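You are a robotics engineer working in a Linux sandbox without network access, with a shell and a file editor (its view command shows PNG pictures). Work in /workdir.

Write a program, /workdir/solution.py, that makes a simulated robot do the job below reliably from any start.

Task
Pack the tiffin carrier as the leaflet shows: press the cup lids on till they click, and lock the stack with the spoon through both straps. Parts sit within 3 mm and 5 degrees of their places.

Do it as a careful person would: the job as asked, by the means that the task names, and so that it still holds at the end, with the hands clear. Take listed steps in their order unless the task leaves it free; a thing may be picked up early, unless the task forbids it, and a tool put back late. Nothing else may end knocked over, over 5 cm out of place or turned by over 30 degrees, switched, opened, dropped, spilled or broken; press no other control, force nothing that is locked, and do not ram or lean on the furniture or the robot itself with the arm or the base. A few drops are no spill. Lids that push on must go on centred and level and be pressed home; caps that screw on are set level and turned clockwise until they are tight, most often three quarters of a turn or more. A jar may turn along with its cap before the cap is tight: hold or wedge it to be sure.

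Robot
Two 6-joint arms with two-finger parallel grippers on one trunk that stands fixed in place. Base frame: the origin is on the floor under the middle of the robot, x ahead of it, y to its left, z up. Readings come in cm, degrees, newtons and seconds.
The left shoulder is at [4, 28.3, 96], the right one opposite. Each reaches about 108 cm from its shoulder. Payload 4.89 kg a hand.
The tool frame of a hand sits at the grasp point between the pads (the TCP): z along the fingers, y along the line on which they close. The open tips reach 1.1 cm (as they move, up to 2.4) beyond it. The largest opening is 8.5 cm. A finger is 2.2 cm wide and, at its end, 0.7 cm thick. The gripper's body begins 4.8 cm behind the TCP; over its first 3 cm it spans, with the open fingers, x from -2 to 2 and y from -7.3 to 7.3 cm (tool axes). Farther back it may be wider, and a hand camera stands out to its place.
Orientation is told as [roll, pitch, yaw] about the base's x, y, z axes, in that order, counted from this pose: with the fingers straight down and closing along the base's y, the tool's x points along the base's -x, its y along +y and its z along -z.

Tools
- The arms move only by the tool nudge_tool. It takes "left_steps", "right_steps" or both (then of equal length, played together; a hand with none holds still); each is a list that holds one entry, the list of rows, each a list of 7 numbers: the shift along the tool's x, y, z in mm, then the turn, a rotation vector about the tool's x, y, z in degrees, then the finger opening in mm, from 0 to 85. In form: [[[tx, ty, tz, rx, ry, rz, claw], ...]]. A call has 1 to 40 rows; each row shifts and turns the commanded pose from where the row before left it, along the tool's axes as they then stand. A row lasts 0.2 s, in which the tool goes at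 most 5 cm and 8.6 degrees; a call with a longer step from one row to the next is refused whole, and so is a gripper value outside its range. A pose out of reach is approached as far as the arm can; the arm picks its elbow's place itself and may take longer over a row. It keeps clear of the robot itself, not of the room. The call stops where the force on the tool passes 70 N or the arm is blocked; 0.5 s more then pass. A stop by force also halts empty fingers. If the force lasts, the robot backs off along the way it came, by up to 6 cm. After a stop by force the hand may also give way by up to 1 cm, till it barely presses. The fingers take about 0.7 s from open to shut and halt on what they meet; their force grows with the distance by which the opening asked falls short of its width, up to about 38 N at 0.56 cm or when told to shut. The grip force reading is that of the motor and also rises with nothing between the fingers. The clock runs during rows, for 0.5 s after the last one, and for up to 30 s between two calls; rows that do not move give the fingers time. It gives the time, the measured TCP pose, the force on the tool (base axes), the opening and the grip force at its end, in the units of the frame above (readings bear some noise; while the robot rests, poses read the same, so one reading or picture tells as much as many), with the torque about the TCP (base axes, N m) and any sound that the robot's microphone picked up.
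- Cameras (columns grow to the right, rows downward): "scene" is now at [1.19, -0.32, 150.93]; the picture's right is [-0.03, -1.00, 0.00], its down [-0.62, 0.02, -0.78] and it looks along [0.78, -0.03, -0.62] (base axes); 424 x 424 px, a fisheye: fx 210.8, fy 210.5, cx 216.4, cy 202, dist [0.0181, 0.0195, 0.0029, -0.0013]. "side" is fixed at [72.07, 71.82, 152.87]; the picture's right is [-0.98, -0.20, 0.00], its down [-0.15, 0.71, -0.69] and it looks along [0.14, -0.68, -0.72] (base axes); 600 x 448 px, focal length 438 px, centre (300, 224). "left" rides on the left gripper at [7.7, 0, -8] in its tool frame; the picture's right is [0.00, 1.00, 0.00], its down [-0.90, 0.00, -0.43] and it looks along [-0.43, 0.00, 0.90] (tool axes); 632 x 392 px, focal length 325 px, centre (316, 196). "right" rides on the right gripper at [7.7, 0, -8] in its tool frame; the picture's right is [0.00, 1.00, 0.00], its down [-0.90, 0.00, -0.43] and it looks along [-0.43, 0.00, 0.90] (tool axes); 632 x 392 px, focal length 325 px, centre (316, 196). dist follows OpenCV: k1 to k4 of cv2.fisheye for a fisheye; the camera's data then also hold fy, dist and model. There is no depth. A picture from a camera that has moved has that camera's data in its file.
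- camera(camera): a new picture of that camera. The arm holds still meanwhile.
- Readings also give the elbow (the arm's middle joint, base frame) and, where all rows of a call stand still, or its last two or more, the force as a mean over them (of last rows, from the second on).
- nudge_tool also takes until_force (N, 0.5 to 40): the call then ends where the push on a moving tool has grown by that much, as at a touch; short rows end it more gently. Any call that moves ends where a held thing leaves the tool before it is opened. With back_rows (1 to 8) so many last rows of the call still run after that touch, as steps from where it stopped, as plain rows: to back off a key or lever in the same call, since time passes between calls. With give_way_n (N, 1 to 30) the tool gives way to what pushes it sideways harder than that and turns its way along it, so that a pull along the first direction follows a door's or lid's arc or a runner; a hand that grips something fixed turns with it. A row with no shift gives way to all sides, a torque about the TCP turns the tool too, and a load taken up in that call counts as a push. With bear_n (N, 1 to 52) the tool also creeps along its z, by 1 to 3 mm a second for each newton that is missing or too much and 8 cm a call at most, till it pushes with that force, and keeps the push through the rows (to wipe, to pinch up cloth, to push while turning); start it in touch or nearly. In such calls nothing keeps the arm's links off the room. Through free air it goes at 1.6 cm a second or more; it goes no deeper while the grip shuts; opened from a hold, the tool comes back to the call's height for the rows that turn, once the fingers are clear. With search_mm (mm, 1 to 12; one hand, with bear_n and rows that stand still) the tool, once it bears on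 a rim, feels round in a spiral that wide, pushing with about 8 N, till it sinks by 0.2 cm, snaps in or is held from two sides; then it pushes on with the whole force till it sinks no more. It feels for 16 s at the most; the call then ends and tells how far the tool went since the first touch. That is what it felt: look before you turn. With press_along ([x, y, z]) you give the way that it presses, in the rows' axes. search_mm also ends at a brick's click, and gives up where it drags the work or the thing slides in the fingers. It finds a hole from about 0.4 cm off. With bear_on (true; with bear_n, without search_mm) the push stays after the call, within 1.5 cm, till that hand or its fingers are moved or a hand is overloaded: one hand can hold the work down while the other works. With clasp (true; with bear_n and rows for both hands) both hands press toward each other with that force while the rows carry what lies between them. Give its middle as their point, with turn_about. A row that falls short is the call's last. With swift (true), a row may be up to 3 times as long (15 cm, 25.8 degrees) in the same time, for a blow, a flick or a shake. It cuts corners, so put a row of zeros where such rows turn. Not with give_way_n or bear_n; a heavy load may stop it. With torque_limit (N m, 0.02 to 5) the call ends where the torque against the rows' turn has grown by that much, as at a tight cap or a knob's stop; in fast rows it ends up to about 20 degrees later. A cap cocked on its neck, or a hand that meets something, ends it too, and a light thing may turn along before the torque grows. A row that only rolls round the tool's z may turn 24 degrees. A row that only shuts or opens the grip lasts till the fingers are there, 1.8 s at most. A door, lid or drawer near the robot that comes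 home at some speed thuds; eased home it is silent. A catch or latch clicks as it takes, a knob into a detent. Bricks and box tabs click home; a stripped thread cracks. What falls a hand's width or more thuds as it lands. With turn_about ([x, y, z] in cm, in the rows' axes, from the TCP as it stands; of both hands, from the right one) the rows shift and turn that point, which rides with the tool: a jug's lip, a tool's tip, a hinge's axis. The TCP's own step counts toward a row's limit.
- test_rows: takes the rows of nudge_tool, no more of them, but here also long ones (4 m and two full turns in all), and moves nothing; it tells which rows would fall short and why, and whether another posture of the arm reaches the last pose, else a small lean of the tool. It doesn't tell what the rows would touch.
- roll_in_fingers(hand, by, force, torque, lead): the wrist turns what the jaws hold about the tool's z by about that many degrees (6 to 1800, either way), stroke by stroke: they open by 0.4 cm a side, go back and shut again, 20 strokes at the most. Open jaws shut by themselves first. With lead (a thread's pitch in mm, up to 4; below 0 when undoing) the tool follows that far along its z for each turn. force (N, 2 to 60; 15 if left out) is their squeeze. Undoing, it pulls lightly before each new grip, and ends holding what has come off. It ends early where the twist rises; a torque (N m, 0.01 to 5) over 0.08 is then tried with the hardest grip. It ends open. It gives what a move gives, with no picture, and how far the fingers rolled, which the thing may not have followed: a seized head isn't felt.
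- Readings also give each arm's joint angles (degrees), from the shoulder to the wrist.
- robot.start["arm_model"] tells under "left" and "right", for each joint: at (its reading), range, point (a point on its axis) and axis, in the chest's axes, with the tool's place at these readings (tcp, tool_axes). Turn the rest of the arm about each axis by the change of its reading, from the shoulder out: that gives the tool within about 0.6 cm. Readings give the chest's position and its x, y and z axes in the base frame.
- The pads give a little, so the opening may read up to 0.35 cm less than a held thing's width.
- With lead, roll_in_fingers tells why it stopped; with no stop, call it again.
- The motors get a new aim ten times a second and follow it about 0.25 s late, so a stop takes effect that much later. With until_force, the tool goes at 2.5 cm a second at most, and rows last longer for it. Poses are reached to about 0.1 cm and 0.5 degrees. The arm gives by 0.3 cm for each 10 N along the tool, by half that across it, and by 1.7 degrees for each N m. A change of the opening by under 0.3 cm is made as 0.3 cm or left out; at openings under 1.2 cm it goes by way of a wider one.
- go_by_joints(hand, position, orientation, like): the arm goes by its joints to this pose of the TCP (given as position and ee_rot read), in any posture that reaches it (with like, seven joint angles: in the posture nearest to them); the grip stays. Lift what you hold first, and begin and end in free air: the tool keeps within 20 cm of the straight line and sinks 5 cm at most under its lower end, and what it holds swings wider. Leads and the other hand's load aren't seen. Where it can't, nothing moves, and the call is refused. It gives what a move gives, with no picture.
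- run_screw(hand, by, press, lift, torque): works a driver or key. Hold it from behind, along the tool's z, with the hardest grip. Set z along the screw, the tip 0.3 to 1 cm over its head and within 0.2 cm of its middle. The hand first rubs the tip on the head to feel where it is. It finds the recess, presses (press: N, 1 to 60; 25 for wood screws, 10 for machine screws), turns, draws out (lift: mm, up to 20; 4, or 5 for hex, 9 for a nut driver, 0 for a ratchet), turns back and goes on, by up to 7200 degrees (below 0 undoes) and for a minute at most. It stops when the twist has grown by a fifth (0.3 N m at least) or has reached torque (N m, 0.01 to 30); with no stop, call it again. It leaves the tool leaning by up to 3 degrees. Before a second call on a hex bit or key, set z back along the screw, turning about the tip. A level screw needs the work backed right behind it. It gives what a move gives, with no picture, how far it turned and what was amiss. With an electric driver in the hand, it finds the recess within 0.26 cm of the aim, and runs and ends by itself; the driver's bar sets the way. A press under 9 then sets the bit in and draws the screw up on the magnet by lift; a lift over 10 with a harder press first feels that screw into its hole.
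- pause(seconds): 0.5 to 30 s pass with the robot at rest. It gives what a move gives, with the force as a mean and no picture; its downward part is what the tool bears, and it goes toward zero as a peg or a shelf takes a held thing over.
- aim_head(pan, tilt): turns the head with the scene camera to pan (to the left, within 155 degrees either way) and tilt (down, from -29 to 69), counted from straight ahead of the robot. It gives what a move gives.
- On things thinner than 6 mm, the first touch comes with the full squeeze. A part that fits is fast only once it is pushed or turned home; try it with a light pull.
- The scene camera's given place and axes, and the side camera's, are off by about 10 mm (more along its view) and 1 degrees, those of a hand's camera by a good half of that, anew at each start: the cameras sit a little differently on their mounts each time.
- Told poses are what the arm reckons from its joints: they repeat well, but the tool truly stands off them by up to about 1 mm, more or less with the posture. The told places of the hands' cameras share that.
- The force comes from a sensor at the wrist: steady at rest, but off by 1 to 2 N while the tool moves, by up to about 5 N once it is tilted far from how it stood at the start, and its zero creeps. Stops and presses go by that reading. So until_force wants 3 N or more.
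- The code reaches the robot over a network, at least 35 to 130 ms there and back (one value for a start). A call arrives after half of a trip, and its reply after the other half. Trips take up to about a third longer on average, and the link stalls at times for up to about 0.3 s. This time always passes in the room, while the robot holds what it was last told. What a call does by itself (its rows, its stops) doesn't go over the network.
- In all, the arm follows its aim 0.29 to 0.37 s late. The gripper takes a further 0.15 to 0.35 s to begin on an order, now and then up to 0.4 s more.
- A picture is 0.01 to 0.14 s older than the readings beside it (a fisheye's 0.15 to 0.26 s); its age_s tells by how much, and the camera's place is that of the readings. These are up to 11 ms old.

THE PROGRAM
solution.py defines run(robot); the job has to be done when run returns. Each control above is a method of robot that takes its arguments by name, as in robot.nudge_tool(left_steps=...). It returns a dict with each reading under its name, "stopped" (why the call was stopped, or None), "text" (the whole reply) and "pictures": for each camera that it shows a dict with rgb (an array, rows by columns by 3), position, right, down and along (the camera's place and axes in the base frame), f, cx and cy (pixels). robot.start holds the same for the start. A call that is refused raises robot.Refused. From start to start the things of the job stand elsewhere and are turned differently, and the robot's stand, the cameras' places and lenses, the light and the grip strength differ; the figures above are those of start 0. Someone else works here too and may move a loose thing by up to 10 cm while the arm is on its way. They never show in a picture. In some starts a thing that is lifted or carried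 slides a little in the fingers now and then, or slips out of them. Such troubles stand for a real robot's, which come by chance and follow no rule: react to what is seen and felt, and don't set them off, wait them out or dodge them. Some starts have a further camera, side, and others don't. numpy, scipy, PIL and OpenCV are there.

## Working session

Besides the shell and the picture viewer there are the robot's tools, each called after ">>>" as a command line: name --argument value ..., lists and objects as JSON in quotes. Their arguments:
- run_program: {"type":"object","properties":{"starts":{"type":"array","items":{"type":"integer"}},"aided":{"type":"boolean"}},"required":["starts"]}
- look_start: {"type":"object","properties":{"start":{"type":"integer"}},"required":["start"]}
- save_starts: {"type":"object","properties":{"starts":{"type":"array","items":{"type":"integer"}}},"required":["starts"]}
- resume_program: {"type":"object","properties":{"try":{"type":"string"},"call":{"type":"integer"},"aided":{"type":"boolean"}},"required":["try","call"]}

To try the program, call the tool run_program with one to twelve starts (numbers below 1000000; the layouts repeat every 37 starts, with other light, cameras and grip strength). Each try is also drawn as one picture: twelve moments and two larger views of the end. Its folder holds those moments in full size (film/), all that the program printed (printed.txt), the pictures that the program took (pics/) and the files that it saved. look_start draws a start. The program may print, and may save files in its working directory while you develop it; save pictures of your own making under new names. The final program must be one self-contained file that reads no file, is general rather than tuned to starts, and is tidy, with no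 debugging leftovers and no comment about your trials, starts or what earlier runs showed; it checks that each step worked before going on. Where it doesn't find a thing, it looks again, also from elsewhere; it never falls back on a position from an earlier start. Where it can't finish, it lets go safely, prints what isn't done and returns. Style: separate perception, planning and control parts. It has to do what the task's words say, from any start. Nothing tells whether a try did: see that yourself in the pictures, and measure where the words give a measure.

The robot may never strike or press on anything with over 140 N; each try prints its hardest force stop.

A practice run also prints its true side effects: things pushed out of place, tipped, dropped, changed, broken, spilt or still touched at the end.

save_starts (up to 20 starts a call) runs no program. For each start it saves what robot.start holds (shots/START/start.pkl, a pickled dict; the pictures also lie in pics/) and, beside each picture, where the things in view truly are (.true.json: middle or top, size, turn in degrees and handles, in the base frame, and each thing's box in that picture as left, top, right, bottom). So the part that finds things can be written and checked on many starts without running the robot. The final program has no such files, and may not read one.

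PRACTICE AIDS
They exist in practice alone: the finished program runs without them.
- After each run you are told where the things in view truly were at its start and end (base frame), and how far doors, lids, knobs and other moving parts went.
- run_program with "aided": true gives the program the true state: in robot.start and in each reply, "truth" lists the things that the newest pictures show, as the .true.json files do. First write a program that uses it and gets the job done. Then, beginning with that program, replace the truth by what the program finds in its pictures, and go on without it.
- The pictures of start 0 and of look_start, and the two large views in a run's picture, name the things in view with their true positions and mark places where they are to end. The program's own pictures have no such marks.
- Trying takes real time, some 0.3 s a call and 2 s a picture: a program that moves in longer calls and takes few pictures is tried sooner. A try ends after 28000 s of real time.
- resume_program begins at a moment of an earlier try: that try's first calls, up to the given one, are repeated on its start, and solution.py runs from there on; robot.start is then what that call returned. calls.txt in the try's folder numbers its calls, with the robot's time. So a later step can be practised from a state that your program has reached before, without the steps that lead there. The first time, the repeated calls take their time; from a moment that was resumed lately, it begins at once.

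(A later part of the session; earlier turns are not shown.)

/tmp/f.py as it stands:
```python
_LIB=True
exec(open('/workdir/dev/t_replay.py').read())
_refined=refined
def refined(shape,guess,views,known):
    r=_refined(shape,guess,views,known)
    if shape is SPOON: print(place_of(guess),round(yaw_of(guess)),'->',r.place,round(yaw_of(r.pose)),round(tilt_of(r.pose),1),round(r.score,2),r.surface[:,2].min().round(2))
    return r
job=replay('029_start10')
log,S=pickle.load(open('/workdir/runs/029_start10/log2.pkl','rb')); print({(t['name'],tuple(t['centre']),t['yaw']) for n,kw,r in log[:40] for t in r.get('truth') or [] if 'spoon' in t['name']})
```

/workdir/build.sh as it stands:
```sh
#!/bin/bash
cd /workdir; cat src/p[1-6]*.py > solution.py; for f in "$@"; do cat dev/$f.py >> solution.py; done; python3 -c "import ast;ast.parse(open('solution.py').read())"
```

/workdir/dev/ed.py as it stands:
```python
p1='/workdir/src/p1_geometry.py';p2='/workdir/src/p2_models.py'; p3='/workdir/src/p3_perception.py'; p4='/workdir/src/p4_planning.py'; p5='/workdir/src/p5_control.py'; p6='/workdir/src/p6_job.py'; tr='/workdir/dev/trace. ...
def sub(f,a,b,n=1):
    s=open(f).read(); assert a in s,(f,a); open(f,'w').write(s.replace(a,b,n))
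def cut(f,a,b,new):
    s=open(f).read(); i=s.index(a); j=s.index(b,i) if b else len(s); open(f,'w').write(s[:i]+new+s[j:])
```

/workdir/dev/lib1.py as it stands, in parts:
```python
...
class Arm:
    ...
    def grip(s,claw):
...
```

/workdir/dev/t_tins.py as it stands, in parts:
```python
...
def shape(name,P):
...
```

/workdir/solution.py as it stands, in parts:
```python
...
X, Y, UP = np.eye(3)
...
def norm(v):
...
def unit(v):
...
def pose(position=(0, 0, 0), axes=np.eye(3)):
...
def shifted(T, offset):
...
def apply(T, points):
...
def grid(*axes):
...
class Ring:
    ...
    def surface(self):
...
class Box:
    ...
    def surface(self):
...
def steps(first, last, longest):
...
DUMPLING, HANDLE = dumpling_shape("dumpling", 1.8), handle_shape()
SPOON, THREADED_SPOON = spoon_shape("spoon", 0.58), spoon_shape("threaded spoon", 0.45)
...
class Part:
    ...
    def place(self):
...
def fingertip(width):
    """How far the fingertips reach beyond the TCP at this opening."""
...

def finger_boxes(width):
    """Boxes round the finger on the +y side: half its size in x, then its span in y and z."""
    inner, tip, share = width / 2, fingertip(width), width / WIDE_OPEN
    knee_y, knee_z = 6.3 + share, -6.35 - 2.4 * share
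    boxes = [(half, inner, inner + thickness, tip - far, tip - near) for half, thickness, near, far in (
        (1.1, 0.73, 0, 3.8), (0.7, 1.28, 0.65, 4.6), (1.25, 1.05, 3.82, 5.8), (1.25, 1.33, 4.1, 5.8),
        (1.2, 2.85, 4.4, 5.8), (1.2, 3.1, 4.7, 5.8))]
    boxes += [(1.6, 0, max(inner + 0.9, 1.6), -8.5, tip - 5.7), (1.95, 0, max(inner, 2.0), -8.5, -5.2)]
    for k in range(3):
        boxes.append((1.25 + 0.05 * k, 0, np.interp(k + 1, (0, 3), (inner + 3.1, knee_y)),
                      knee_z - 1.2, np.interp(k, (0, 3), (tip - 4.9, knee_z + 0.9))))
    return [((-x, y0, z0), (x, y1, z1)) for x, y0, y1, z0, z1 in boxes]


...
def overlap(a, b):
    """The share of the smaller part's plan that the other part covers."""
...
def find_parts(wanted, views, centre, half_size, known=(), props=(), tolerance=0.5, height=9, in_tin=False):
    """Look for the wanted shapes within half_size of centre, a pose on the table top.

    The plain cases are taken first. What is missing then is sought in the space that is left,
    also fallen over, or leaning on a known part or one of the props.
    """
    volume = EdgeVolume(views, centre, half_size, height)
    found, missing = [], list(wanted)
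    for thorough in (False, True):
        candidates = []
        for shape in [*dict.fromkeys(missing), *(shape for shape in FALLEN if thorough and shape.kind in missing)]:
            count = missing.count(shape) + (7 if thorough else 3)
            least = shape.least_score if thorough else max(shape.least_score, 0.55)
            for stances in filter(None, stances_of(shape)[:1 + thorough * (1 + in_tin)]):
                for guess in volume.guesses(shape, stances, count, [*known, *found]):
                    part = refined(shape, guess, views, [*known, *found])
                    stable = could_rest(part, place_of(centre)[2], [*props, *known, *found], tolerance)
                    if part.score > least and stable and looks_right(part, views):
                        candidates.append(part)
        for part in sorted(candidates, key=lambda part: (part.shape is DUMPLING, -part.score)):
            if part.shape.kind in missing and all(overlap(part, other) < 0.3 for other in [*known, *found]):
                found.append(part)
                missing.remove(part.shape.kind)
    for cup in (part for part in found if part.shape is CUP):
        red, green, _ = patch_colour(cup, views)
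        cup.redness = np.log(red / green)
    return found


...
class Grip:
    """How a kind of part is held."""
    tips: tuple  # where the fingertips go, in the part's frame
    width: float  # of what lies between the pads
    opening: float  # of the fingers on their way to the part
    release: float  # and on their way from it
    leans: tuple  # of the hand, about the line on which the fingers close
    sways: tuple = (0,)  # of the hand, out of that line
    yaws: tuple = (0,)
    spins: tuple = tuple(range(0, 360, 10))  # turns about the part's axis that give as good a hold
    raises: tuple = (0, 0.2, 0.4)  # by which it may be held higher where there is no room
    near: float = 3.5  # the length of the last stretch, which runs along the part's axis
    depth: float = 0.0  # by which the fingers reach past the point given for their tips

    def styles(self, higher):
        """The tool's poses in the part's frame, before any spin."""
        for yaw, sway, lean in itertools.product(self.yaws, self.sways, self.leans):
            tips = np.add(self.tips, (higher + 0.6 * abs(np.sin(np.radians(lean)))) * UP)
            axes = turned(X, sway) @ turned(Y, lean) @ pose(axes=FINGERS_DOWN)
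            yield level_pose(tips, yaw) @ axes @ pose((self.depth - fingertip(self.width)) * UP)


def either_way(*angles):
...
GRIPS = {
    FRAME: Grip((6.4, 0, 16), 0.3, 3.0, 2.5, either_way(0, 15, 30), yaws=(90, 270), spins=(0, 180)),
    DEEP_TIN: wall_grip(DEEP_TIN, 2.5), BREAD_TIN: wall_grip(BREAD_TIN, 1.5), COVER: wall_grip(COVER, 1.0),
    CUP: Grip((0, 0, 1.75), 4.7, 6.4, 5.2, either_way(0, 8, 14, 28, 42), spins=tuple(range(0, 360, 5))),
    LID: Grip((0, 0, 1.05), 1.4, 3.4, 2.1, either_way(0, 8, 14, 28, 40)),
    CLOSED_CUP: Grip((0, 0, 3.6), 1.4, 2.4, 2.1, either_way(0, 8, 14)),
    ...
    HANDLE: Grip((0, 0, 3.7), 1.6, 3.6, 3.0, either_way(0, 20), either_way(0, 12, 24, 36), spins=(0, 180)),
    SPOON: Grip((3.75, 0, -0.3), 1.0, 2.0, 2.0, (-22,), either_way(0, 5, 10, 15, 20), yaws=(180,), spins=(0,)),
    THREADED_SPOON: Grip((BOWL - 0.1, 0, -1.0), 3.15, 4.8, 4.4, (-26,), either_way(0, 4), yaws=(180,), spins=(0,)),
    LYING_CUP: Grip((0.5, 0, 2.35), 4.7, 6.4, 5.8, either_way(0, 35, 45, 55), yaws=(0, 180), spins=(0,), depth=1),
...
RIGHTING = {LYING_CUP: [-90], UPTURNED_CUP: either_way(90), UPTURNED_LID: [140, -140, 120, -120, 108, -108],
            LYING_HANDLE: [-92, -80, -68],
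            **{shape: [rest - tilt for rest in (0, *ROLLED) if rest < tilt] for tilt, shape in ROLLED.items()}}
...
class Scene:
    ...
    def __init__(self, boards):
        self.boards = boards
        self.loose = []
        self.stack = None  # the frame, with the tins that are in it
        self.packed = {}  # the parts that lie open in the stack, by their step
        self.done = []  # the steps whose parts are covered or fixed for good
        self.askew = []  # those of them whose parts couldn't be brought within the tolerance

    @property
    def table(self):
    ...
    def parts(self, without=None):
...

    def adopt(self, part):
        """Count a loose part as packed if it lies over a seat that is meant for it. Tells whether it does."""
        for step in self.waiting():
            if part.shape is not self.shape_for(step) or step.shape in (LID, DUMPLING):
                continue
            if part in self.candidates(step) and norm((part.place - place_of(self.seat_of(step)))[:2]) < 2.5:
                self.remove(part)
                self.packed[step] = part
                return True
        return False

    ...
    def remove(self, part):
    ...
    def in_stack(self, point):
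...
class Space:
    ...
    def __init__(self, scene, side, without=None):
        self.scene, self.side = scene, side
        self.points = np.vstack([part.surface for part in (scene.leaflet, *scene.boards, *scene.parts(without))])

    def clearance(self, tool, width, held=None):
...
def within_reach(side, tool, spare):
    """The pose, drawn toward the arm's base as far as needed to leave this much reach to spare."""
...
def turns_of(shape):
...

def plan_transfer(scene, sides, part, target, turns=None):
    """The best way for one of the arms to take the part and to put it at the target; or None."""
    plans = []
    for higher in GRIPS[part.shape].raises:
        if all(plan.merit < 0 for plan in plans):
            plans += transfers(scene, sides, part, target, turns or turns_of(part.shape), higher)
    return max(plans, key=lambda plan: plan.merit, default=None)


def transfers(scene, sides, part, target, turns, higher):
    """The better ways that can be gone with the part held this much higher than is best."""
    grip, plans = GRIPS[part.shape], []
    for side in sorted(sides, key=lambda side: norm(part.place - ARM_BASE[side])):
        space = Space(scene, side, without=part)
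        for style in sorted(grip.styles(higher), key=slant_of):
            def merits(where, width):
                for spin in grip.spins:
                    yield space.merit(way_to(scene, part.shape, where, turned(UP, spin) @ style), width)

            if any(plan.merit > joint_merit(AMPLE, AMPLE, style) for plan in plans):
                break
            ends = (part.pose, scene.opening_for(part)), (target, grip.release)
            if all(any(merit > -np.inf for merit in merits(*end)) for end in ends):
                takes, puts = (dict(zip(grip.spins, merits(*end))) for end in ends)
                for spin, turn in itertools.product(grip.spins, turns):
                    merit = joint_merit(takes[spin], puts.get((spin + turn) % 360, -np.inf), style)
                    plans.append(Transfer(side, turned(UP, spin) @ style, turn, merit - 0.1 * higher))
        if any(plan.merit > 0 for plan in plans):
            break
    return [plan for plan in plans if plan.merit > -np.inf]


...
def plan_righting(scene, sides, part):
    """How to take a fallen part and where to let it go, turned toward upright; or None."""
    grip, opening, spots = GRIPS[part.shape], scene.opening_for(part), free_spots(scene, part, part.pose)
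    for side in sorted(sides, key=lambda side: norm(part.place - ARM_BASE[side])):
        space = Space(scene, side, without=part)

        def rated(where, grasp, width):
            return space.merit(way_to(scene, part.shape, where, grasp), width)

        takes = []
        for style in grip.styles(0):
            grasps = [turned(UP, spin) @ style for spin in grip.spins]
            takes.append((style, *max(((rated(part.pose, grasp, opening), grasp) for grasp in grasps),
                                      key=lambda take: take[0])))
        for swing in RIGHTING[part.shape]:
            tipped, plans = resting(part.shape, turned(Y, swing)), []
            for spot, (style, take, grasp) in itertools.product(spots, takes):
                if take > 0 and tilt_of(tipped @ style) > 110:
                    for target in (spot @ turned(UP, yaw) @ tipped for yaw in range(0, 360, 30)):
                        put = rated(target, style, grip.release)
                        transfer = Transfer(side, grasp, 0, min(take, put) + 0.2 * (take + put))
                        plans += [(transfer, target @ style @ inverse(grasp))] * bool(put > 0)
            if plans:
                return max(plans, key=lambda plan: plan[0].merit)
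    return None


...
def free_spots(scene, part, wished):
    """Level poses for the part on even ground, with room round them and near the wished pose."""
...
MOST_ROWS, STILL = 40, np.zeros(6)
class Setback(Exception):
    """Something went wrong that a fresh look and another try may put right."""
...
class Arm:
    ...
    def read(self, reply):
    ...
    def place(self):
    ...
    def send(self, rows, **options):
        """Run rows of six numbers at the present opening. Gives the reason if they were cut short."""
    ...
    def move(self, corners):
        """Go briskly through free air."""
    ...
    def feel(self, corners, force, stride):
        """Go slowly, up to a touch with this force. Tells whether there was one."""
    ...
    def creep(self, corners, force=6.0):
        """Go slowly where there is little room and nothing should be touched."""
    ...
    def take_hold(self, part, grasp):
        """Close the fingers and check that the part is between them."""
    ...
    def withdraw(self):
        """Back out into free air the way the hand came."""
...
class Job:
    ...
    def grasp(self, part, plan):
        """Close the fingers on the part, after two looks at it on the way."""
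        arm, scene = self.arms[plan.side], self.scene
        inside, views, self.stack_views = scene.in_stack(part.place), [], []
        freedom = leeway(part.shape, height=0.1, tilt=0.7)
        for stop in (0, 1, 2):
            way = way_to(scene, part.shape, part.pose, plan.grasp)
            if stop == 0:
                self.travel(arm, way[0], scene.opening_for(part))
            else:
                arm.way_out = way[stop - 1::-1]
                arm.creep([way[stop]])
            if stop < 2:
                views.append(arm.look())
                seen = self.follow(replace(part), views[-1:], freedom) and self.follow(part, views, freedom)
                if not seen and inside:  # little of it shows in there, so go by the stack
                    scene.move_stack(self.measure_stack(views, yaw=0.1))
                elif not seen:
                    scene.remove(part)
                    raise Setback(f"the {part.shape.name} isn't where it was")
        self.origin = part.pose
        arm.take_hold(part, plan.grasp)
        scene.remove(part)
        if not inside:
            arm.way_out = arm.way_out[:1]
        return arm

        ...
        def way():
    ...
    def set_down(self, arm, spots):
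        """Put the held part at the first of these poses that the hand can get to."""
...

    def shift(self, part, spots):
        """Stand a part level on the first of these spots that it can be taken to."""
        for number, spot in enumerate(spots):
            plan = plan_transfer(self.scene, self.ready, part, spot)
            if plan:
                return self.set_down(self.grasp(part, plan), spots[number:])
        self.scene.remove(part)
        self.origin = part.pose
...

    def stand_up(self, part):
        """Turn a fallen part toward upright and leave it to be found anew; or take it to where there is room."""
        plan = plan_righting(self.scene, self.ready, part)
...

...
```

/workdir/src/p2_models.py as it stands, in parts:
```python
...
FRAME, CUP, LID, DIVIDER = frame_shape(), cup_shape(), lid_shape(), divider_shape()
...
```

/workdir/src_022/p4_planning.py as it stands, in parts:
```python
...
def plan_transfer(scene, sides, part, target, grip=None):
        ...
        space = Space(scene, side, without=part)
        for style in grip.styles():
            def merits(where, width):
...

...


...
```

```bash
cd /workdir; python3 - <<'E'
exec(open('/workdir/dev/ed.py').read())
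sub(p3,'''            if part.shape.kind in missing and all(overlap(part, other) < 0.3 for other in [*known, *found]):
''','''            allowed = 0.6 if thorough and part.score > 0.6 else 0.3  # a clear find may lie partly on another
            if part.shape.kind in missing and all(overlap(part, other) < allowed for other in [*known, *found]):
''')
sub(p2,'''def finger_boxes(width):''','''def finger_ends(width):
    """Points just inside the ends of both fingers."""
    middle = width / 2 + 0.36
    return grid(steps(-0.9, 0.9, 0.45), [-middle, middle], [fingertip(width) - 0.15]).reshape(-1, 3)


def finger_boxes(width):''')
sub(p4,'''    near: float = 3.5  #''','''    alongs: tuple = (0,)  # by which it may be held farther along its x if it is only to be shifted
    near: float = 3.5  #''')
sub(p4,'''    def styles(self, higher):
        """The tool's poses in the part's frame, before any spin."""
        for yaw, sway, lean in itertools.product(self.yaws, self.sways, self.leans):
            tips = np.add(self.tips, (higher + 0.6 * abs(np.sin(np.radians(lean)))) * UP)
''','''    def styles(self, offset=0):
        """The tool's poses in the part's frame, before any spin."""
        for yaw, sway, lean in itertools.product(self.yaws, self.sways, self.leans):
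            tips = np.add(self.tips, offset) + 0.6 * abs(np.sin(np.radians(lean))) * UP
''')
sub(p4,'''either_way(0, 5, 10, 15, 20), yaws=(180,), spins=(0,)),
''','''either_way(0, 5, 10, 15, 20), yaws=(180,), spins=(0,),
                alongs=(0, -3.5, -7)),
''')
sub(p4,"grip.styles(0)","grip.styles()")
sub(p4,'''def plan_transfer(scene, sides, part, target, turns=None):
    """The best way for one of the arms to take the part and to put it at the target; or None."""
    plans = []
    for higher in GRIPS[part.shape].raises:
        if all(plan.merit < 0 for plan in plans):
            plans += transfers(scene, sides, part, target, turns or turns_of(part.shape), higher)
''','''def plan_transfer(scene, sides, part, target, turns=None, alongs=(0,)):
    """The best way for one of the arms to take the part and to put it at the target; or None."""
    plans = []
    for along, higher in itertools.product(alongs, GRIPS[part.shape].raises):
        if all(plan.merit < 0 for plan in plans):
            plans += transfers(scene, sides, part, target, turns or turns_of(part.shape), along * X + higher * UP)
''')
sub(p4,'''def transfers(scene, sides, part, target, turns, higher):
    """The better ways that can be gone with the part held this much higher than is best."""''','''def transfers(scene, sides, part, target, turns, offset):
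    """The better ways that can be gone with the part held this far from where it is held best."""''')
sub(p4,"sorted(grip.styles(higher), key=slant_of)","sorted(grip.styles(offset), key=slant_of)")
sub(p4,"merit - 0.1 * higher))","merit - 0.1 * offset[2]))")
sub(p4,'''        self.askew = []  # those of them whose parts couldn't be brought within the tolerance
''','''        self.askew = []  # those of them whose parts couldn't be brought within the tolerance
        self.felt = []  # points at which the fingers have met something unseen on their way to a part
''')
sub(p4,'''        self.points = np.vstack([part.surface for part in (scene.leaflet, *scene.boards, *scene.parts(without))])
''','''        things = scene.leaflet, *scene.boards, *scene.parts(without)
        self.points = np.vstack([*(thing.surface for thing in things), *scene.felt])
''')
sub(p4,'''    def adopt(self, part):''','''    def neighbours(self, part):
        """The upright parts that lie close to this one, the nearest first."""
        gaps = {other: norm(other.surface[:, None] - part.surface[::3]).min()
                for other in self.loose if other is not part and other.shape not in RIGHTING}
        return [other for other in sorted(gaps, key=gaps.get) if gaps[other] < 5]

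    def adopt(self, part):''')
sub(p6,'''                arm.way_out = way[stop - 1::-1]
                arm.creep([way[stop]])
''','''                arm.way_out = way[stop - 1::-1]
                if arm.feel([way[stop]], 6.0, 0.5):
                    scene.felt += [] if inside else [apply(arm.pose, finger_ends(arm.width))]
                    raise Setback(f"the hand touched something on its way to the {part.shape.name}")
''')
sub(p6,'''        self.origin = part.pose
        arm.take_hold(part, plan.grasp)
''','''        self.origin, scene.felt = part.pose, []
        arm.take_hold(part, plan.grasp)
''')
cut(p6,'    def shift(self, part, spots):','    def stand_up','''    def try_shift(self, part, spots):
        """Stand a part level on the first of these spots that it can be taken to. Tells whether there is one."""
        for number, spot in enumerate(spots):
            plan = plan_transfer(self.scene, self.ready, part, spot, alongs=GRIPS[part.shape].alongs)
            if plan:
                self.set_down(self.grasp(part, plan), spots[number:])
                return True
        return False

    def shift(self, part, spots):
        """Take a part to one of these spots. If it is hemmed in, take a neighbour away and look for it anew."""
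        scene = self.scene
        if self.try_shift(part, spots):
            return
        for other in scene.neighbours(part):
            away = shifted(other.pose, 10 * unit((other.place - part.place) * (X + Y)))
            if self.try_shift(other, free_spots(scene, other, away)):
                break
        scene.remove(part)
        self.origin, scene.felt = part.pose, []
        raise Setback(f"the hands couldn't get at the {part.shape.name}")

''')
E
./build.sh; awk 'length>115' solution.py
cat > dev/dropat.py <<'E'
# let go of the part of this kind from carrying height, the first time that it is lifted
_DN=[0]
_route=Job.route
def _route2(j,arm,goal,opening):
    if arm.held and arm.held.shape in _DROPS and _DN[0]<_NDROP and j.scene.stack and not j.scene.in_stack(arm.place) and arm.place[2]<90 and goal[2,3]>93:
        _DN[0]+=1; rng=np.random.default_rng(int(abs(arm.place[0])*1000)+_DN[0]); arm.withdraw()
        h=rng.uniform(11,19); g=within_reach(arm.side,shifted(arm.pose,(h-((arm.pose@arm.held.pose)[2,3]-75.6))*UP),1); arm.move([g])
        d=arm.pose[:3,:3].T@unit((j.scene.stack.place-arm.place)*[1,1,0])*30*(rng.random()<.6)
        j.busy=arm; arm.claw=min(8.5,arm.width+.9); name=arm.held.shape.name; arm.held=None; arm.send([[*d,0,0,0]]*3+[STILL]*4)
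        raise Setback(f'test drop of {name}')
    _route(j,arm,goal,opening)
Job.route=_route2
_DROPS=(SPOON,HANDLE); _NDROP=99
_cnt={}
_r3=Job.route
def _route3(j,arm,goal,opening):
    global _NDROP
    if arm.held: _NDROP=99 if _cnt.get(arm.held.shape,0)<2 else 0
    n=_DN[0]; s=arm.held and arm.held.shape
    try: _r3(j,arm,goal,opening)
    finally:
        if _DN[0]>n: _cnt[s]=_cnt.get(s,0)+1
Job.route=_route3
E
for r in 148 150 151 153 155 157 158 159; do grep "PICK handle" runs/073_start$r/out.txt | head -1 | cut -c1-40; done
```

```text
[608] PICK handle [ 97.62 -26.46  76.4 ]
[583] PICK handle [ 92.39 -21.51  76.4 ]
[656] PICK handle [ 87.36 -27.02  76.4 ]
[712] PICK handle [ 87.37 -25.91  76.4 ]
[626] PICK handle [ 87.6  -26.43  76.4 ]
[607] PICK handle [ 91.39 -23.02  76.4 ]
[593] PICK handle [ 87.48 -26.44  76.4 ]
[646] PICK handle [ 87.52 -26.66  76.4 ]
```

```bash
cd /workdir; cat > dev/dropat.py <<'E'
# let go of parts of these kinds from carrying height, so many times
_LEFT={LID:2,DIVIDER:1,HANDLE:2,SPOON:2}
_route=Job.route
def _route2(j,arm,goal,opening):
    if arm.held and _LEFT.get(arm.held.shape) and j.scene.stack and not j.scene.in_stack(arm.place) and arm.place[2]<90 and goal[2,3]>93:
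        _LEFT[arm.held.shape]-=1; rng=np.random.default_rng(int(abs(arm.place[0])*1000)); arm.withdraw()
        h=rng.uniform(11,19); g=within_reach(arm.side,shifted(arm.pose,(h-((arm.pose@arm.held.pose)[2,3]-75.6))*UP),1); arm.move([g])
        d=arm.pose[:3,:3].T@unit((j.scene.stack.place-arm.place)*[1,1,0])*30*(rng.random()<.6)
        j.busy=arm; arm.claw=min(8.5,arm.width+.9); name=arm.held.shape.name; arm.held=None; arm.send([[*d,0,0,0]]*3+[STILL]*4)
        raise Setback(f'TEST {name}')
    _route(j,arm,goal,opening)
Job.route=_route2
E
./build.sh trace dropat
```

```text
(no output)
```

>>> run_program --starts '[13,14,15,17,18,19,20,21,23,25]' --aided true

```text
start 13: the program ran to its end; ended at 2113 s after 977 calls; force stops 0; side effects: none; picture: runs/076_start13/film.png
truly, at the start (base frame, cm): tiffin frame middle [85.0, -2.4, 83.2], turned 116.0 degrees; deep tiffin tin middle [64.6, 15.2, 78.4], turned 18.0 degrees; tiffin cover middle [67.0, 39.2, 76.6], turned -130.0 degrees; flatbread tin middle [93.5, 38.2, 77.4], turned 166.0 degrees; relish cup middle [65.4, -22.6, 77.1], turned 89.0 degrees; tiffin divider middle [83.6, -42.9, 77.4], turned -1.0 degrees; fried dumpling middle [80.4, -22.5, 77.4], turned 89.0 degrees; relish cup middle [64.6, -36.0, 77.1], turned 161.0 degrees; deep tiffin tin middle [86.4, 22.0, 78.6], turned 86.0 degrees; fried dumpling middle [80.2, -29.3, 77.4], turned 129.0 degrees; tiffin handle middle [86.8, -28.1, 79.1], turned -91.0 degrees; relish cup middle [68.4, -45.5, 77.1], turned 28.0 degrees; fried dumpling middle [80.0, -36.1, 77.4], turned 169.0 degrees; locking spoon middle [92.5, -31.7, 76.7], turned -91.0 degrees; relish cup lid middle [73.1, -22.8, 76.7], turned 89.0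 degrees; relish cup lid middle [72.0, -30.5, 76.7], turned -100.0 degrees
truly, at the end (base frame, cm): tiffin frame middle [69.9, -2.2, 83.2], turned 90.0 degrees; deep tiffin tin middle [69.8, -2.3, 82.9], turned -13.0 degrees; tiffin cover middle [70.0, -2.2, 89.5], turned 138.0 degrees; flatbread tin middle [69.9, -2.2, 87.2], turned 85.0 degrees; relish cup middle [73.0, -2.3, 76.4], turned 80.0 degrees; tiffin divider middle [69.2, -1.1, 82.2], turned 30.0 degrees; fried dumpling middle [66.5, -2.3, 82.2], turned 89.0 degrees; relish cup middle [68.4, 0.4, 76.4], turned 110.0 degrees; deep tiffin tin middle [69.9, -2.2, 77.4], turned 16.0 degrees; fried dumpling middle [71.6, 0.5, 82.2], turned 158.0 degrees; tiffin handle middle [70.0, -2.2, 93.3], turned -90.0 degrees; relish cup middle [68.3, -5.0, 76.4], turned 105.0 degrees; fried dumpling middle [71.5, -5.2, 82.2], turned 148.0 degrees; locking spoon middle [70.0, -4.5, 90.9], turned -91.0 degrees; relish cup lid middle [68.3, -5.0, 78.6], turned 0.0 degrees; relish cup lid middle [73.0, -2.3, 78.6], turned -164.0 degrees
Setback: the deep tin isn't where it was.
Setback: TEST lid.
Setback: TEST lid.
Setback: TEST divider.
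Setback: TEST handle.
Setback: the lying handle slipped out of the fingers.
Setback: the handle had fallen over.
Setback: TEST handle.
Setback: TEST spoon.
Setback: TEST spoon.
The carrier is packed and locked.

start 14: the program ran to its end; ended at 2689 s after 1322 calls; force stops 0; side effects: none; picture: runs/076_start14/film.png
truly, at the start (base frame, cm): tiffin frame middle [85.1, -17.1, 83.2], turned 125.0 degrees; deep tiffin tin middle [72.1, 1.6, 78.6], turned -165.0 degrees; tiffin cover middle [71.6, 28.5, 76.6], turned 33.0 degrees; flatbread tin middle [90.7, 26.6, 77.4], turned -22.0 degrees; relish cup middle [71.0, -31.9, 77.1], turned 88.0 degrees; tiffin divider middle [88.8, -52.5, 77.4], turned -2.0 degrees; fried dumpling middle [85.9, -32.1, 77.4], turned 88.0 degrees; relish cup middle [70.6, -39.7, 77.1], turned 88.0 degrees; deep tiffin tin middle [91.2, 4.6, 78.6], turned 75.0 degrees; fried dumpling middle [85.6, -38.9, 77.4], turned 128.0 degrees; tiffin handle middle [92.2, -37.8, 79.1], turned -92.0 degrees; relish cup middle [70.2, -50.8, 77.1], turned 88.0 degrees; fried dumpling middle [85.3, -45.6, 77.4], turned 168.0 degrees; locking spoon middle [97.9, -41.6, 76.7], turned -92.0 degrees; relish cup lid middle [78.7, -32.2, 76.7], turned 88.0 degrees; relish cup lid middle [77.9, -42.3, 76.7], turned 13.0 degrees
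truly, at the end (base frame, cm): tiffin frame middle [74.8, -16.3, 83.2], turned 91.0 degrees; deep tiffin tin middle [74.7, -16.4, 77.4], turned 107.0 degrees; tiffin cover middle [74.7, -16.4, 89.5], turned 57.0 degrees; flatbread tin middle [74.7, -16.3, 87.2], turned 3.0 degrees; relish cup middle [77.7, -16.3, 76.4], turned 66.0 degrees; tiffin divider middle [74.0, -17.6, 82.2], turned 151.0 degrees; fried dumpling middle [76.2, -13.6, 82.2], turned 147.0 degrees; relish cup middle [73.1, -13.7, 76.4], turned 37.0 degrees; deep tiffin tin middle [74.7, -16.4, 82.9], turned 79.0 degrees; fried dumpling middle [76.3, -19.1, 82.2], turned 108.0 degrees; tiffin handle middle [74.8, -16.4, 93.3], turned 92.0 degrees; relish cup middle [73.2, -19.2, 76.4], turned 167.0 degrees; fried dumpling middle [71.3, -16.6, 82.3], turned 152.0 degrees; locking spoon middle [95.4, -36.3, 76.0], turned -94.0 degrees; relish cup lid middle [73.2, -19.2, 78.6], turned 167.0 degrees; relish cup lid middle [77.7, -16.3, 78.6], turned -16.0 degrees
etback: the hands couldn't get at the rolled dumpling.
Setback: the hands couldn't get at the rolled dumpling.
Setback: the hands couldn't get at the rolled dumpling.
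Setback: the hands couldn't get at the rolled dumpling.
Setback: the hands couldn't get at the rolled dumpling.
Setback: the dumpling slipped out of the fingers.
Setback: the hand touched something on its way to the dumpling.
Setback: TEST handle.
Setback: the lying handle slipped out of the fingers.
Setback: the handle had fallen over.
Setback: TEST handle.
Setback: TEST spoon.
Stopped: the spoon can't be found. Not done: spoon

start 15: the program ran to its end; ended at 2469 s after 830 calls; force stops 0; side effects: none; picture: runs/076_start15/film.png
truly, at the start (base frame, cm): tiffin frame middle [86.9, -4.7, 83.2], turned -158.0 degrees; deep tiffin tin middle [67.7, 18.5, 78.6], turned -85.0 degrees; tiffin cover middle [68.8, 34.6, 76.6], turned -91.0 degrees; flatbread tin middle [91.1, 37.3, 77.4], turned -101.0 degrees; relish cup middle [65.5, -18.4, 77.1], turned 91.0 degrees; tiffin divider middle [84.5, -38.0, 77.4], turned 1.0 degrees; fried dumpling middle [80.4, -17.7, 77.4], turned 91.0 degrees; relish cup middle [65.4, -28.9, 77.1], turned 3.0 degrees; deep tiffin tin middle [85.7, 21.2, 78.6], turned -18.0 degrees; fried dumpling middle [67.9, -44.5, 77.4], turned -46.0 degrees; tiffin handle middle [87.1, -23.1, 79.1], turned -89.0 degrees; relish cup middle [74.8, -43.8, 77.1], turned -8.0 degrees; fried dumpling middle [80.6, -31.3, 77.4], turned 171.0 degrees; locking spoon middle [92.9, -26.5, 76.7], turned -89.0 degrees; relish cup lid middle [73.2, -18.3, 76.7], turned 91.0 degrees; relish cup lid middle [73.3, -26.1, 76.7], turned 91.0 degrees
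truly, at the end (base frame, cm): tiffin frame middle [69.5, 0.3, 83.2], turned -89.0 degrees; deep tiffin tin middle [69.5, 0.3, 77.4], turned -154.0 degrees; tiffin cover middle [68.8, 34.6, 76.6], turned -91.0 degrees; flatbread tin middle [91.1, 37.3, 77.4], turned -101.0 degrees; relish cup middle [72.5, 0.4, 76.4], turned 84.0 degrees; tiffin divider middle [84.5, -38.0, 77.4], turned 1.0 degrees; fried dumpling middle [80.4, -17.7, 77.4], turned 91.0 degrees; relish cup middle [67.8, 3.0, 76.4], turned -59.0 degrees; deep tiffin tin middle [85.7, 21.2, 78.6], turned -18.0 degrees; fried dumpling middle [67.9, -44.5, 77.4], turned -46.0 degrees; tiffin handle middle [87.1, -23.1, 79.1], turned -89.0 degrees; relish cup middle [67.9, -2.4, 76.4], turned 67.0 degrees; fried dumpling middle [80.6, -31.3, 77.4], turned 171.0 degrees; locking spoon middle [92.9, -26.5, 76.7], turned -89.0 degrees; relish cup lid middle [73.2, -18.3, 76.7], turned 91.0 degrees; relish cup lid middle [73.3, -26.0, 76.7], turned 91.0 degrees
 at the upturned lid.
Setback: the hands couldn't get at the upturned lid.
Setback: the hands couldn't get at the upturned lid.
Setback: the hands couldn't get at the upturned lid.
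Setback: the hands couldn't get at the upturned lid.
Setback: the hands couldn't get at the upturned lid.
Setback: the hands couldn't get at the upturned lid.
Stopped: too many tries have failed. Not done: green relish, red relish, yellow relish, lid of the green relish, lid of the red relish, lid of the yellow relish, second deep tin, divider, dumpling 1, dumpling 2, dumpling 3, flatbread tin, cover, handle, spoon

start 17: the program ran to its end; ended at 1569 s after 751 calls; force stops 0; side effects: none; picture: runs/076_start17/film.png
truly, at the start (base frame, cm): tiffin frame middle [76.6, -5.9, 83.2], turned -67.0 degrees; deep tiffin tin middle [67.5, 14.0, 78.6], turned 173.0 degrees; tiffin cover middle [64.7, 35.2, 76.6], turned 164.0 degrees; flatbread tin middle [91.6, 38.7, 77.4], turned 116.0 degrees; relish cup middle [74.3, -48.4, 77.1], turned 74.0 degrees; tiffin divider middle [84.5, -42.7, 77.4], turned 0.0 degrees; fried dumpling middle [80.7, -22.3, 77.4], turned 90.0 degrees; relish cup middle [65.8, -30.6, 77.1], turned 90.0 degrees; deep tiffin tin middle [87.6, 23.0, 78.6], turned 84.0 degrees; fried dumpling middle [80.7, -29.1, 77.4], turned 130.0 degrees; tiffin handle middle [87.3, -27.8, 79.1], turned -90.0 degrees; relish cup middle [65.8, -38.4, 77.1], turned 90.0 degrees; fried dumpling middle [80.7, -35.9, 77.4], turned 170.0 degrees; locking spoon middle [93.1, -31.3, 76.7], turned -90.0 degrees; relish cup lid middle [73.3, -20.4, 76.7], turned 83.0 degrees; relish cup lid middle [73.5, -30.6, 76.7], turned 90.0 degrees
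truly, at the end (base frame, cm): tiffin frame middle [70.4, -3.7, 83.2], turned -90.0 degrees; deep tiffin tin middle [70.4, -3.7, 77.4], turned 114.0 degrees; tiffin cover middle [64.7, 35.2, 76.6], turned 164.0 degrees; flatbread tin middle [91.6, 38.7, 77.4], turned 116.0 degrees; relish cup middle [73.5, -3.7, 76.4], turned 89.0 degrees; tiffin divider middle [84.5, -42.7, 77.4], turned 0.0 degrees; fried dumpling middle [80.7, -22.3, 77.4], turned 90.0 degrees; relish cup middle [68.8, -1.0, 76.4], turned 10.0 degrees; deep tiffin tin middle [87.6, 23.0, 78.6], turned 84.0 degrees; fried dumpling middle [80.7, -29.1, 77.4], turned 130.0 degrees; tiffin handle middle [87.3, -27.8, 79.1], turned -90.0 degrees; relish cup middle [68.9, -6.3, 76.4], turned 160.0 degrees; fried dumpling middle [80.7, -35.9, 77.4], turned 170.0 degrees; locking spoon middle [93.1, -31.3, 76.7], turned -90.0 degrees; relish cup lid middle [73.2, -15.1, 75.3], turned -85.0 degrees; relish cup lid middle [73.5, -30.6, 76.7], turned 90.0 degrees
n't where it was.
Setback: the upturned lid isn't where it was.
Setback: the upturned lid isn't where it was.
Setback: the upturned lid isn't where it was.
Setback: the upturned lid isn't where it was.
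Setback: the upturned lid isn't where it was.
Setback: the upturned lid isn't where it was.
Setback: the upturned lid isn't where it was.
Stopped: too many tries have failed. Not done: green relish, red relish, yellow relish, lid of the green relish, lid of the red relish, lid of the yellow relish, second deep tin, divider, dumpling 1, dumpling 2, dumpling 3, flatbread tin, cover, handle, spoon

start 18: the program ran to its end; ended at 2313 s after 1067 calls; force stops 0; side effects: none; picture: runs/076_start18/film.png
truly, at the start (base frame, cm): tiffin frame middle [76.4, -14.5, 83.2], turned 103.0 degrees; deep tiffin tin middle [70.2, 9.2, 78.6], turned 147.0 degrees; tiffin cover middle [68.8, 32.5, 76.4], turned 168.0 degrees; flatbread tin middle [92.4, 30.4, 77.4], turned -61.0 degrees; relish cup middle [65.6, -30.5, 77.1], turned -108.0 degrees; tiffin divider middle [77.3, -57.8, 77.4], turned -144.0 degrees; fried dumpling middle [80.9, -31.0, 77.4], turned 90.0 degrees; relish cup middle [66.0, -39.3, 77.1], turned 90.0 degrees; deep tiffin tin middle [87.3, 8.7, 78.6], turned 90.0 degrees; fried dumpling middle [80.9, -37.8, 77.4], turned 130.0 degrees; tiffin handle middle [87.5, -36.5, 79.1], turned -90.0 degrees; relish cup middle [65.0, -48.8, 77.1], turned 179.0 degrees; fried dumpling middle [94.3, -55.1, 77.4], turned -141.0 degrees; locking spoon middle [93.3, -39.9, 76.7], turned -90.0 degrees; relish cup lid middle [74.0, -27.6, 76.2], turned 137.0 degrees; relish cup lid middle [66.1, -56.6, 76.7], turned -158.0 degrees
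truly, at the end (base frame, cm): tiffin frame middle [70.6, -13.5, 83.2], turned 90.0 degrees; deep tiffin tin middle [70.6, -13.4, 77.4], turned 76.0 degrees; tiffin cover middle [70.5, -13.4, 89.5], turned 137.0 degrees; flatbread tin middle [70.5, -13.4, 87.2], turned -113.0 degrees; relish cup middle [73.7, -13.4, 76.4], turned -108.0 degrees; tiffin divider middle [72.0, -13.4, 82.2], turned -90.0 degrees; fried dumpling middle [72.2, -10.6, 82.2], turned 149.0 degrees; relish cup middle [68.9, -10.7, 76.4], turned 39.0 degrees; deep tiffin tin middle [70.6, -13.5, 82.9], turned 69.0 degrees; fried dumpling middle [72.2, -16.4, 82.2], turned 109.0 degrees; tiffin handle middle [70.5, -13.4, 93.3], turned -90.0 degrees; relish cup middle [69.1, -16.1, 76.4], turned -101.0 degrees; fried dumpling middle [67.2, -13.4, 82.2], turned -1.0 degrees; locking spoon middle [70.5, -15.6, 90.9], turned -90.0 degrees; relish cup lid middle [69.1, -16.1, 78.6], turned 57.0 degrees; relish cup lid middle [73.7, -13.4, 78.6], turned -162.0 degrees
Setback: TEST lid.
Setback: TEST lid.
Setback: the lid isn't where it was.
Setback: there is no clear way.
Setback: TEST divider.
Setback: the divider has swung in the fingers.
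Setback: TEST handle.
Setback: the handle had fallen over.
Setback: TEST handle.
Setback: TEST spoon.
Setback: TEST spoon.
The carrier is packed and locked.

start 19: the program ran to its end; ended at 2053 s after 986 calls; force stops 0; side effects: none; picture: runs/076_start19/film.png
truly, at the start (base frame, cm): tiffin frame middle [86.7, -1.3, 83.2], turned -178.0 degrees; deep tiffin tin middle [69.1, 17.3, 78.6], turned 30.0 degrees; tiffin cover middle [70.4, 35.9, 76.6], turned 60.0 degrees; flatbread tin middle [94.0, 38.8, 77.4], turned 38.0 degrees; relish cup middle [65.4, -19.8, 77.1], turned -134.0 degrees; tiffin divider middle [82.3, -43.9, 77.4], turned -6.0 degrees; fried dumpling middle [80.7, -23.3, 77.4], turned 84.0 degrees; relish cup middle [64.9, -28.1, 77.1], turned -165.0 degrees; deep tiffin tin middle [87.0, 16.4, 78.6], turned 87.0 degrees; fried dumpling middle [91.4, -48.6, 77.4], turned -108.0 degrees; tiffin handle middle [86.7, -29.5, 79.1], turned -96.0 degrees; relish cup middle [71.5, -38.9, 77.1], turned 92.0 degrees; fried dumpling middle [79.2, -36.8, 77.4], turned 164.0 degrees; locking spoon middle [92.1, -33.6, 76.7], turned -96.0 degrees; relish cup lid middle [73.5, -23.0, 76.7], turned 84.0 degrees; relish cup lid middle [72.6, -30.8, 76.7], turned 84.0 degrees
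truly, at the end (base frame, cm): tiffin frame middle [69.8, -5.2, 83.2], turned 89.0 degrees; deep tiffin tin middle [69.8, -5.2, 77.4], turned -37.0 degrees; tiffin cover middle [69.7, -5.2, 89.5], turned 13.0 degrees; flatbread tin middle [69.7, -5.2, 87.2], turned -48.0 degrees; relish cup middle [72.9, -5.4, 76.4], turned -142.0 degrees; tiffin divider middle [69.1, -4.0, 82.2], turned 28.0 degrees; fried dumpling middle [71.5, -2.5, 82.2], turned 142.0 degrees; relish cup middle [68.4, -2.5, 76.4], turned 134.0 degrees; deep tiffin tin middle [69.7, -5.2, 82.9], turned 59.0 degrees; fried dumpling middle [66.4, -5.2, 82.2], turned 1.0 degrees; tiffin handle middle [69.8, -5.1, 93.3], turned -91.0 degrees; relish cup middle [68.1, -7.8, 76.4], turned 160.0 degrees; fried dumpling middle [71.2, -8.0, 82.2], turned 112.0 degrees; locking spoon middle [69.7, -7.6, 90.9], turned -91.0 degrees; relish cup lid middle [68.1, -7.8, 78.6], turned 2.0 degrees; relish cup lid middle [68.4, -2.5, 78.6], turned 12.0 degrees
Setback: TEST lid.
Setback: TEST lid.
Setback: TEST divider.
Setback: TEST handle.
Setback: TEST handle.
Setback: TEST spoon.
Setback: the hand touched something on its way to the spoon.
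Setback: the fingers didn't close on the spoon.
Setback: TEST spoon.
The carrier is packed and locked.

start 20: the program ran to its end; ended at 2611 s after 1378 calls; force stops 0; side effects: none; picture: runs/076_start20/film.png
truly, at the start (base frame, cm): tiffin frame middle [79.7, -10.6, 83.2], turned -12.0 degrees; deep tiffin tin middle [69.9, 11.5, 78.6], turned 31.0 degrees; tiffin cover middle [69.8, 36.8, 76.6], turned 139.0 degrees; flatbread tin middle [89.7, 34.2, 77.4], turned 3.0 degrees; relish cup middle [66.0, -26.5, 77.1], turned 90.0 degrees; tiffin divider middle [84.7, -46.3, 77.4], turned 0.0 degrees; fried dumpling middle [80.9, -26.0, 77.4], turned 90.0 degrees; relish cup middle [65.4, -50.8, 77.1], turned 92.0 degrees; deep tiffin tin middle [86.6, 16.3, 78.6], turned 92.0 degrees; fried dumpling middle [65.9, -33.5, 77.4], turned 83.0 degrees; tiffin handle middle [87.5, -31.5, 79.1], turned -90.0 degrees; relish cup middle [65.8, -41.0, 77.1], turned -169.0 degrees; fried dumpling middle [80.9, -39.6, 77.4], turned 170.0 degrees; locking spoon middle [93.3, -34.9, 76.7], turned -90.0 degrees; relish cup lid middle [73.7, -26.5, 76.7], turned 90.0 degrees; relish cup lid middle [73.7, -34.3, 76.7], turned 90.0 degrees
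truly, at the end (base frame, cm): tiffin frame middle [70.0, -7.7, 83.2], turned -89.0 degrees; deep tiffin tin middle [70.1, -7.8, 77.4], turned -30.0 degrees; tiffin cover middle [69.8, 36.8, 76.6], turned 139.0 degrees; flatbread tin middle [89.7, 34.2, 77.4], turned 3.0 degrees; relish cup middle [73.2, -7.7, 76.4], turned 66.0 degrees; tiffin divider middle [84.7, -46.3, 77.4], turned 0.0 degrees; fried dumpling middle [80.9, -26.0, 77.4], turned 90.0 degrees; relish cup middle [68.4, -5.1, 76.4], turned 53.0 degrees; deep tiffin tin middle [86.6, 16.3, 78.6], turned 92.0 degrees; fried dumpling middle [65.9, -33.5, 77.4], turned 83.0 degrees; tiffin handle middle [87.5, -31.5, 79.1], turned -90.0 degrees; relish cup middle [68.5, -10.4, 76.4], turned -97.0 degrees; fried dumpling middle [80.9, -39.6, 77.4], turned 170.0 degrees; locking spoon middle [93.3, -34.9, 76.7], turned -90.0 degrees; relish cup lid middle [84.2, -6.8, 75.1], turned 162.0 degrees; relish cup lid middle [74.3, -32.7, 76.7], turned 90.0 degrees
 way.
Setback: there is no clear way.
Setback: there is no clear way.
Setback: there is no clear way.
Setback: there is no clear way.
Setback: there is no clear way.
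Setback: there is no clear way.
Setback: there is no clear way.
Setback: the upturned lid isn't where it was.
Setback: there is no clear way.
Setback: there is no clear way.
Stopped: too many tries have failed. Not done: green relish, red relish, yellow relish, lid of the green relish, lid of the red relish, lid of the yellow relish, second deep tin, divider, dumpling 1, dumpling 2, dumpling 3, flatbread tin, cover, handle, spoon

start 21: the program ran to its end; ended at 2321 s after 1116 calls; force stops 0; side effects: none; picture: runs/076_start21/film.png
truly, at the start (base frame, cm): tiffin frame middle [79.7, -9.8, 83.2], turned -127.0 degrees; deep tiffin tin middle [69.5, 11.7, 78.6], turned -77.0 degrees; tiffin cover middle [66.5, 35.5, 76.6], turned -28.0 degrees; flatbread tin middle [91.8, 35.4, 77.4], turned -96.0 degrees; relish cup middle [71.2, -41.7, 77.1], turned 162.0 degrees; tiffin divider middle [76.7, -55.3, 76.5], turned -90.0 degrees; fried dumpling middle [80.9, -26.0, 77.4], turned 90.0 degrees; relish cup middle [66.0, -34.3, 77.1], turned 90.0 degrees; deep tiffin tin middle [87.2, 16.4, 78.6], turned 5.0 degrees; fried dumpling middle [80.9, -32.8, 77.4], turned 130.0 degrees; tiffin handle middle [87.5, -31.5, 79.1], turned -90.0 degrees; relish cup middle [66.1, -52.6, 77.1], turned -132.0 degrees; fried dumpling middle [80.9, -39.6, 77.4], turned 170.0 degrees; locking spoon middle [93.3, -34.9, 76.7], turned -90.0 degrees; relish cup lid middle [73.7, -26.5, 76.7], turned 90.0 degrees; relish cup lid middle [73.7, -34.3, 76.7], turned 90.0 degrees
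truly, at the end (base frame, cm): tiffin frame middle [69.9, -6.9, 83.2], turned -89.0 degrees; deep tiffin tin middle [70.0, -7.0, 77.4], turned -135.0 degrees; tiffin cover middle [66.5, 35.5, 76.6], turned -28.0 degrees; flatbread tin middle [91.8, 35.4, 77.4], turned -96.0 degrees; relish cup middle [73.1, -7.0, 76.4], turned 172.0 degrees; tiffin divider middle [76.2, -60.4, 75.4], turned 136.0 degrees; fried dumpling middle [80.9, -26.0, 77.4], turned 90.0 degrees; relish cup middle [68.4, -4.2, 76.4], turned 43.0 degrees; deep tiffin tin middle [69.9, -7.0, 82.9], turned -12.0 degrees; fried dumpling middle [80.9, -32.8, 77.4], turned 130.0 degrees; tiffin handle middle [87.5, -31.5, 79.1], turned -90.0 degrees; relish cup middle [68.4, -9.6, 76.4], turned -47.0 degrees; fried dumpling middle [80.9, -39.6, 77.4], turned 170.0 degrees; locking spoon middle [93.3, -34.9, 76.7], turned -90.0 degrees; relish cup lid middle [68.4, -4.2, 78.6], turned 16.0 degrees; relish cup lid middle [73.1, -7.0, 78.6], turned 137.0 degrees
close on the divider.
Setback: the fingers didn't close on the divider.
Setback: the fingers didn't close on the divider.
Setback: the fingers didn't close on the divider.
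Setback: the fingers didn't close on the divider.
Setback: the fingers didn't close on the divider.
Setback: the fingers didn't close on the divider.
Setback: the fingers didn't close on the divider.
Setback: the fingers didn't close on the divider.
Setback: the fingers didn't close on the divider.
Stopped: too many tries have failed. Not done: divider, dumpling 1, dumpling 2, dumpling 3, flatbread tin, cover, handle, spoon

start 23: the program ran to its end; ended at 1883 s after 889 calls; force stops 0; side effects: none; picture: runs/076_start23/film.png
truly, at the start (base frame, cm): tiffin frame middle [84.7, -4.6, 83.2], turned -174.0 degrees; deep tiffin tin middle [67.4, 18.4, 78.6], turned 22.0 degrees; tiffin cover middle [69.4, 36.7, 76.6], turned 108.0 degrees; flatbread tin middle [89.8, 32.6, 77.4], turned -28.0 degrees; relish cup middle [64.6, -27.2, 77.1], turned 60.0 degrees; tiffin divider middle [84.5, -47.7, 77.4], turned -1.0 degrees; fried dumpling middle [80.9, -27.3, 77.4], turned 89.0 degrees; relish cup middle [65.9, -35.5, 77.1], turned 89.0 degrees; deep tiffin tin middle [87.6, 14.2, 78.6], turned 88.0 degrees; fried dumpling middle [80.8, -34.1, 77.4], turned 129.0 degrees; tiffin handle middle [87.5, -32.9, 79.1], turned -91.0 degrees; relish cup middle [65.9, -43.3, 77.1], turned 89.0 degrees; fried dumpling middle [70.0, -53.0, 77.4], turned 82.0 degrees; locking spoon middle [93.2, -36.4, 76.7], turned -91.0 degrees; relish cup lid middle [73.2, -23.4, 76.0], turned -29.0 degrees; relish cup lid middle [73.6, -35.5, 76.7], turned 89.0 degrees
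truly, at the end (base frame, cm): tiffin frame middle [70.9, -8.8, 83.2], turned 90.0 degrees; deep tiffin tin middle [71.0, -8.8, 77.4], turned -46.0 degrees; tiffin cover middle [70.9, -8.8, 89.5], turned 71.0 degrees; flatbread tin middle [70.9, -8.8, 87.2], turned -76.0 degrees; relish cup middle [73.9, -8.7, 76.4], turned 62.0 degrees; tiffin divider middle [70.2, -7.6, 82.2], turned 30.0 degrees; fried dumpling middle [72.5, -5.8, 82.2], turned 180.0 degrees; relish cup middle [69.4, -6.1, 76.4], turned 61.0 degrees; deep tiffin tin middle [70.9, -8.8, 82.9], turned 80.0 degrees; fried dumpling middle [67.6, -8.8, 82.2], turned 131.0 degrees; tiffin handle middle [91.3, -32.7, 78.4], turned -96.0 degrees; relish cup middle [69.5, -11.5, 76.4], turned 165.0 degrees; fried dumpling middle [72.6, -11.6, 82.2], turned 42.0 degrees; locking spoon middle [93.2, -36.4, 76.7], turned -91.0 degrees; relish cup lid middle [69.5, -11.5, 78.6], turned 140.0 degrees; relish cup lid middle [69.4, -6.1, 78.6], turned 32.0 degrees
Setback: TEST lid.
Setback: TEST lid.
Setback: TEST divider.
Setback: TEST handle.
Setback: TEST handle.
Setback: the lying handle isn't where it was.
Stopped: the handle can't be found. Not done: handle, spoon

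start 25: the program ran to its end; ended at 2082 s after 994 calls; force stops 0; side effects: none; picture: runs/076_start25/film.png
truly, at the start (base frame, cm): tiffin frame middle [87.6, -8.9, 83.2], turned 28.0 degrees; deep tiffin tin middle [69.6, 10.4, 78.6], turned 155.0 degrees; tiffin cover middle [71.0, 30.0, 76.6], turned -165.0 degrees; flatbread tin middle [92.0, 34.9, 77.4], turned 28.0 degrees; relish cup middle [71.4, -23.8, 77.1], turned -24.0 degrees; tiffin divider middle [89.7, -46.3, 77.4], turned 0.0 degrees; fried dumpling middle [85.9, -26.0, 77.4], turned 90.0 degrees; relish cup middle [71.0, -34.3, 77.1], turned 90.0 degrees; deep tiffin tin middle [91.1, 14.4, 78.6], turned -113.0 degrees; fried dumpling middle [85.9, -32.8, 77.4], turned 130.0 degrees; tiffin handle middle [92.5, -31.5, 79.1], turned -90.0 degrees; relish cup middle [71.0, -42.1, 77.1], turned 90.0 degrees; fried dumpling middle [69.8, -50.3, 77.4], turned -108.0 degrees; locking spoon middle [98.3, -34.9, 76.7], turned -90.0 degrees; relish cup lid middle [77.3, -52.4, 76.7], turned 168.0 degrees; relish cup lid middle [78.7, -34.3, 76.7], turned 90.0 degrees
truly, at the end (base frame, cm): tiffin frame middle [74.7, -7.8, 83.2], turned 92.0 degrees; deep tiffin tin middle [74.7, -7.8, 77.4], turned 87.0 degrees; tiffin cover middle [74.6, -7.8, 89.5], turned -153.0 degrees; flatbread tin middle [74.6, -7.9, 87.2], turned -21.0 degrees; relish cup middle [77.7, -7.8, 76.4], turned -25.0 degrees; tiffin divider middle [74.0, -6.7, 82.2], turned 32.0 degrees; fried dumpling middle [71.3, -7.9, 82.2], turned 91.0 degrees; relish cup middle [73.0, -5.2, 76.4], turned 59.0 degrees; deep tiffin tin middle [74.7, -7.8, 82.9], turned -112.0 degrees; fried dumpling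 middle [76.3, -4.8, 82.2], turned 163.0 degrees; tiffin handle middle [74.7, -7.9, 93.3], turned -89.0 degrees; relish cup middle [73.2, -10.6, 76.4], turned 161.0 degrees; fried dumpling middle [76.3, -10.6, 82.2], turned -146.0 degrees; locking spoon middle [105.2, -35.5, 74.4], turned -92.0 degrees; relish cup lid middle [77.7, -7.8, 78.6], turned 150.0 degrees; relish cup lid middle [73.2, -10.6, 78.6], turned 162.0 degrees
ck: the hands couldn't get at the spoon.
Setback: the hands couldn't get at the spoon.
Setback: the hands couldn't get at the spoon.
Setback: the hands couldn't get at the spoon.
Setback: the hands couldn't get at the spoon.
Setback: the hands couldn't get at the spoon.
Setback: the hands couldn't get at the spoon.
Setback: the hands couldn't get at the spoon.
Setback: the hands couldn't get at the spoon.
Setback: the hands couldn't get at the spoon.
Setback: the hands couldn't get at the spoon.
Setback: the hands couldn't get at the spoon.
Stopped: too many tries have failed. Not done: spoon
```

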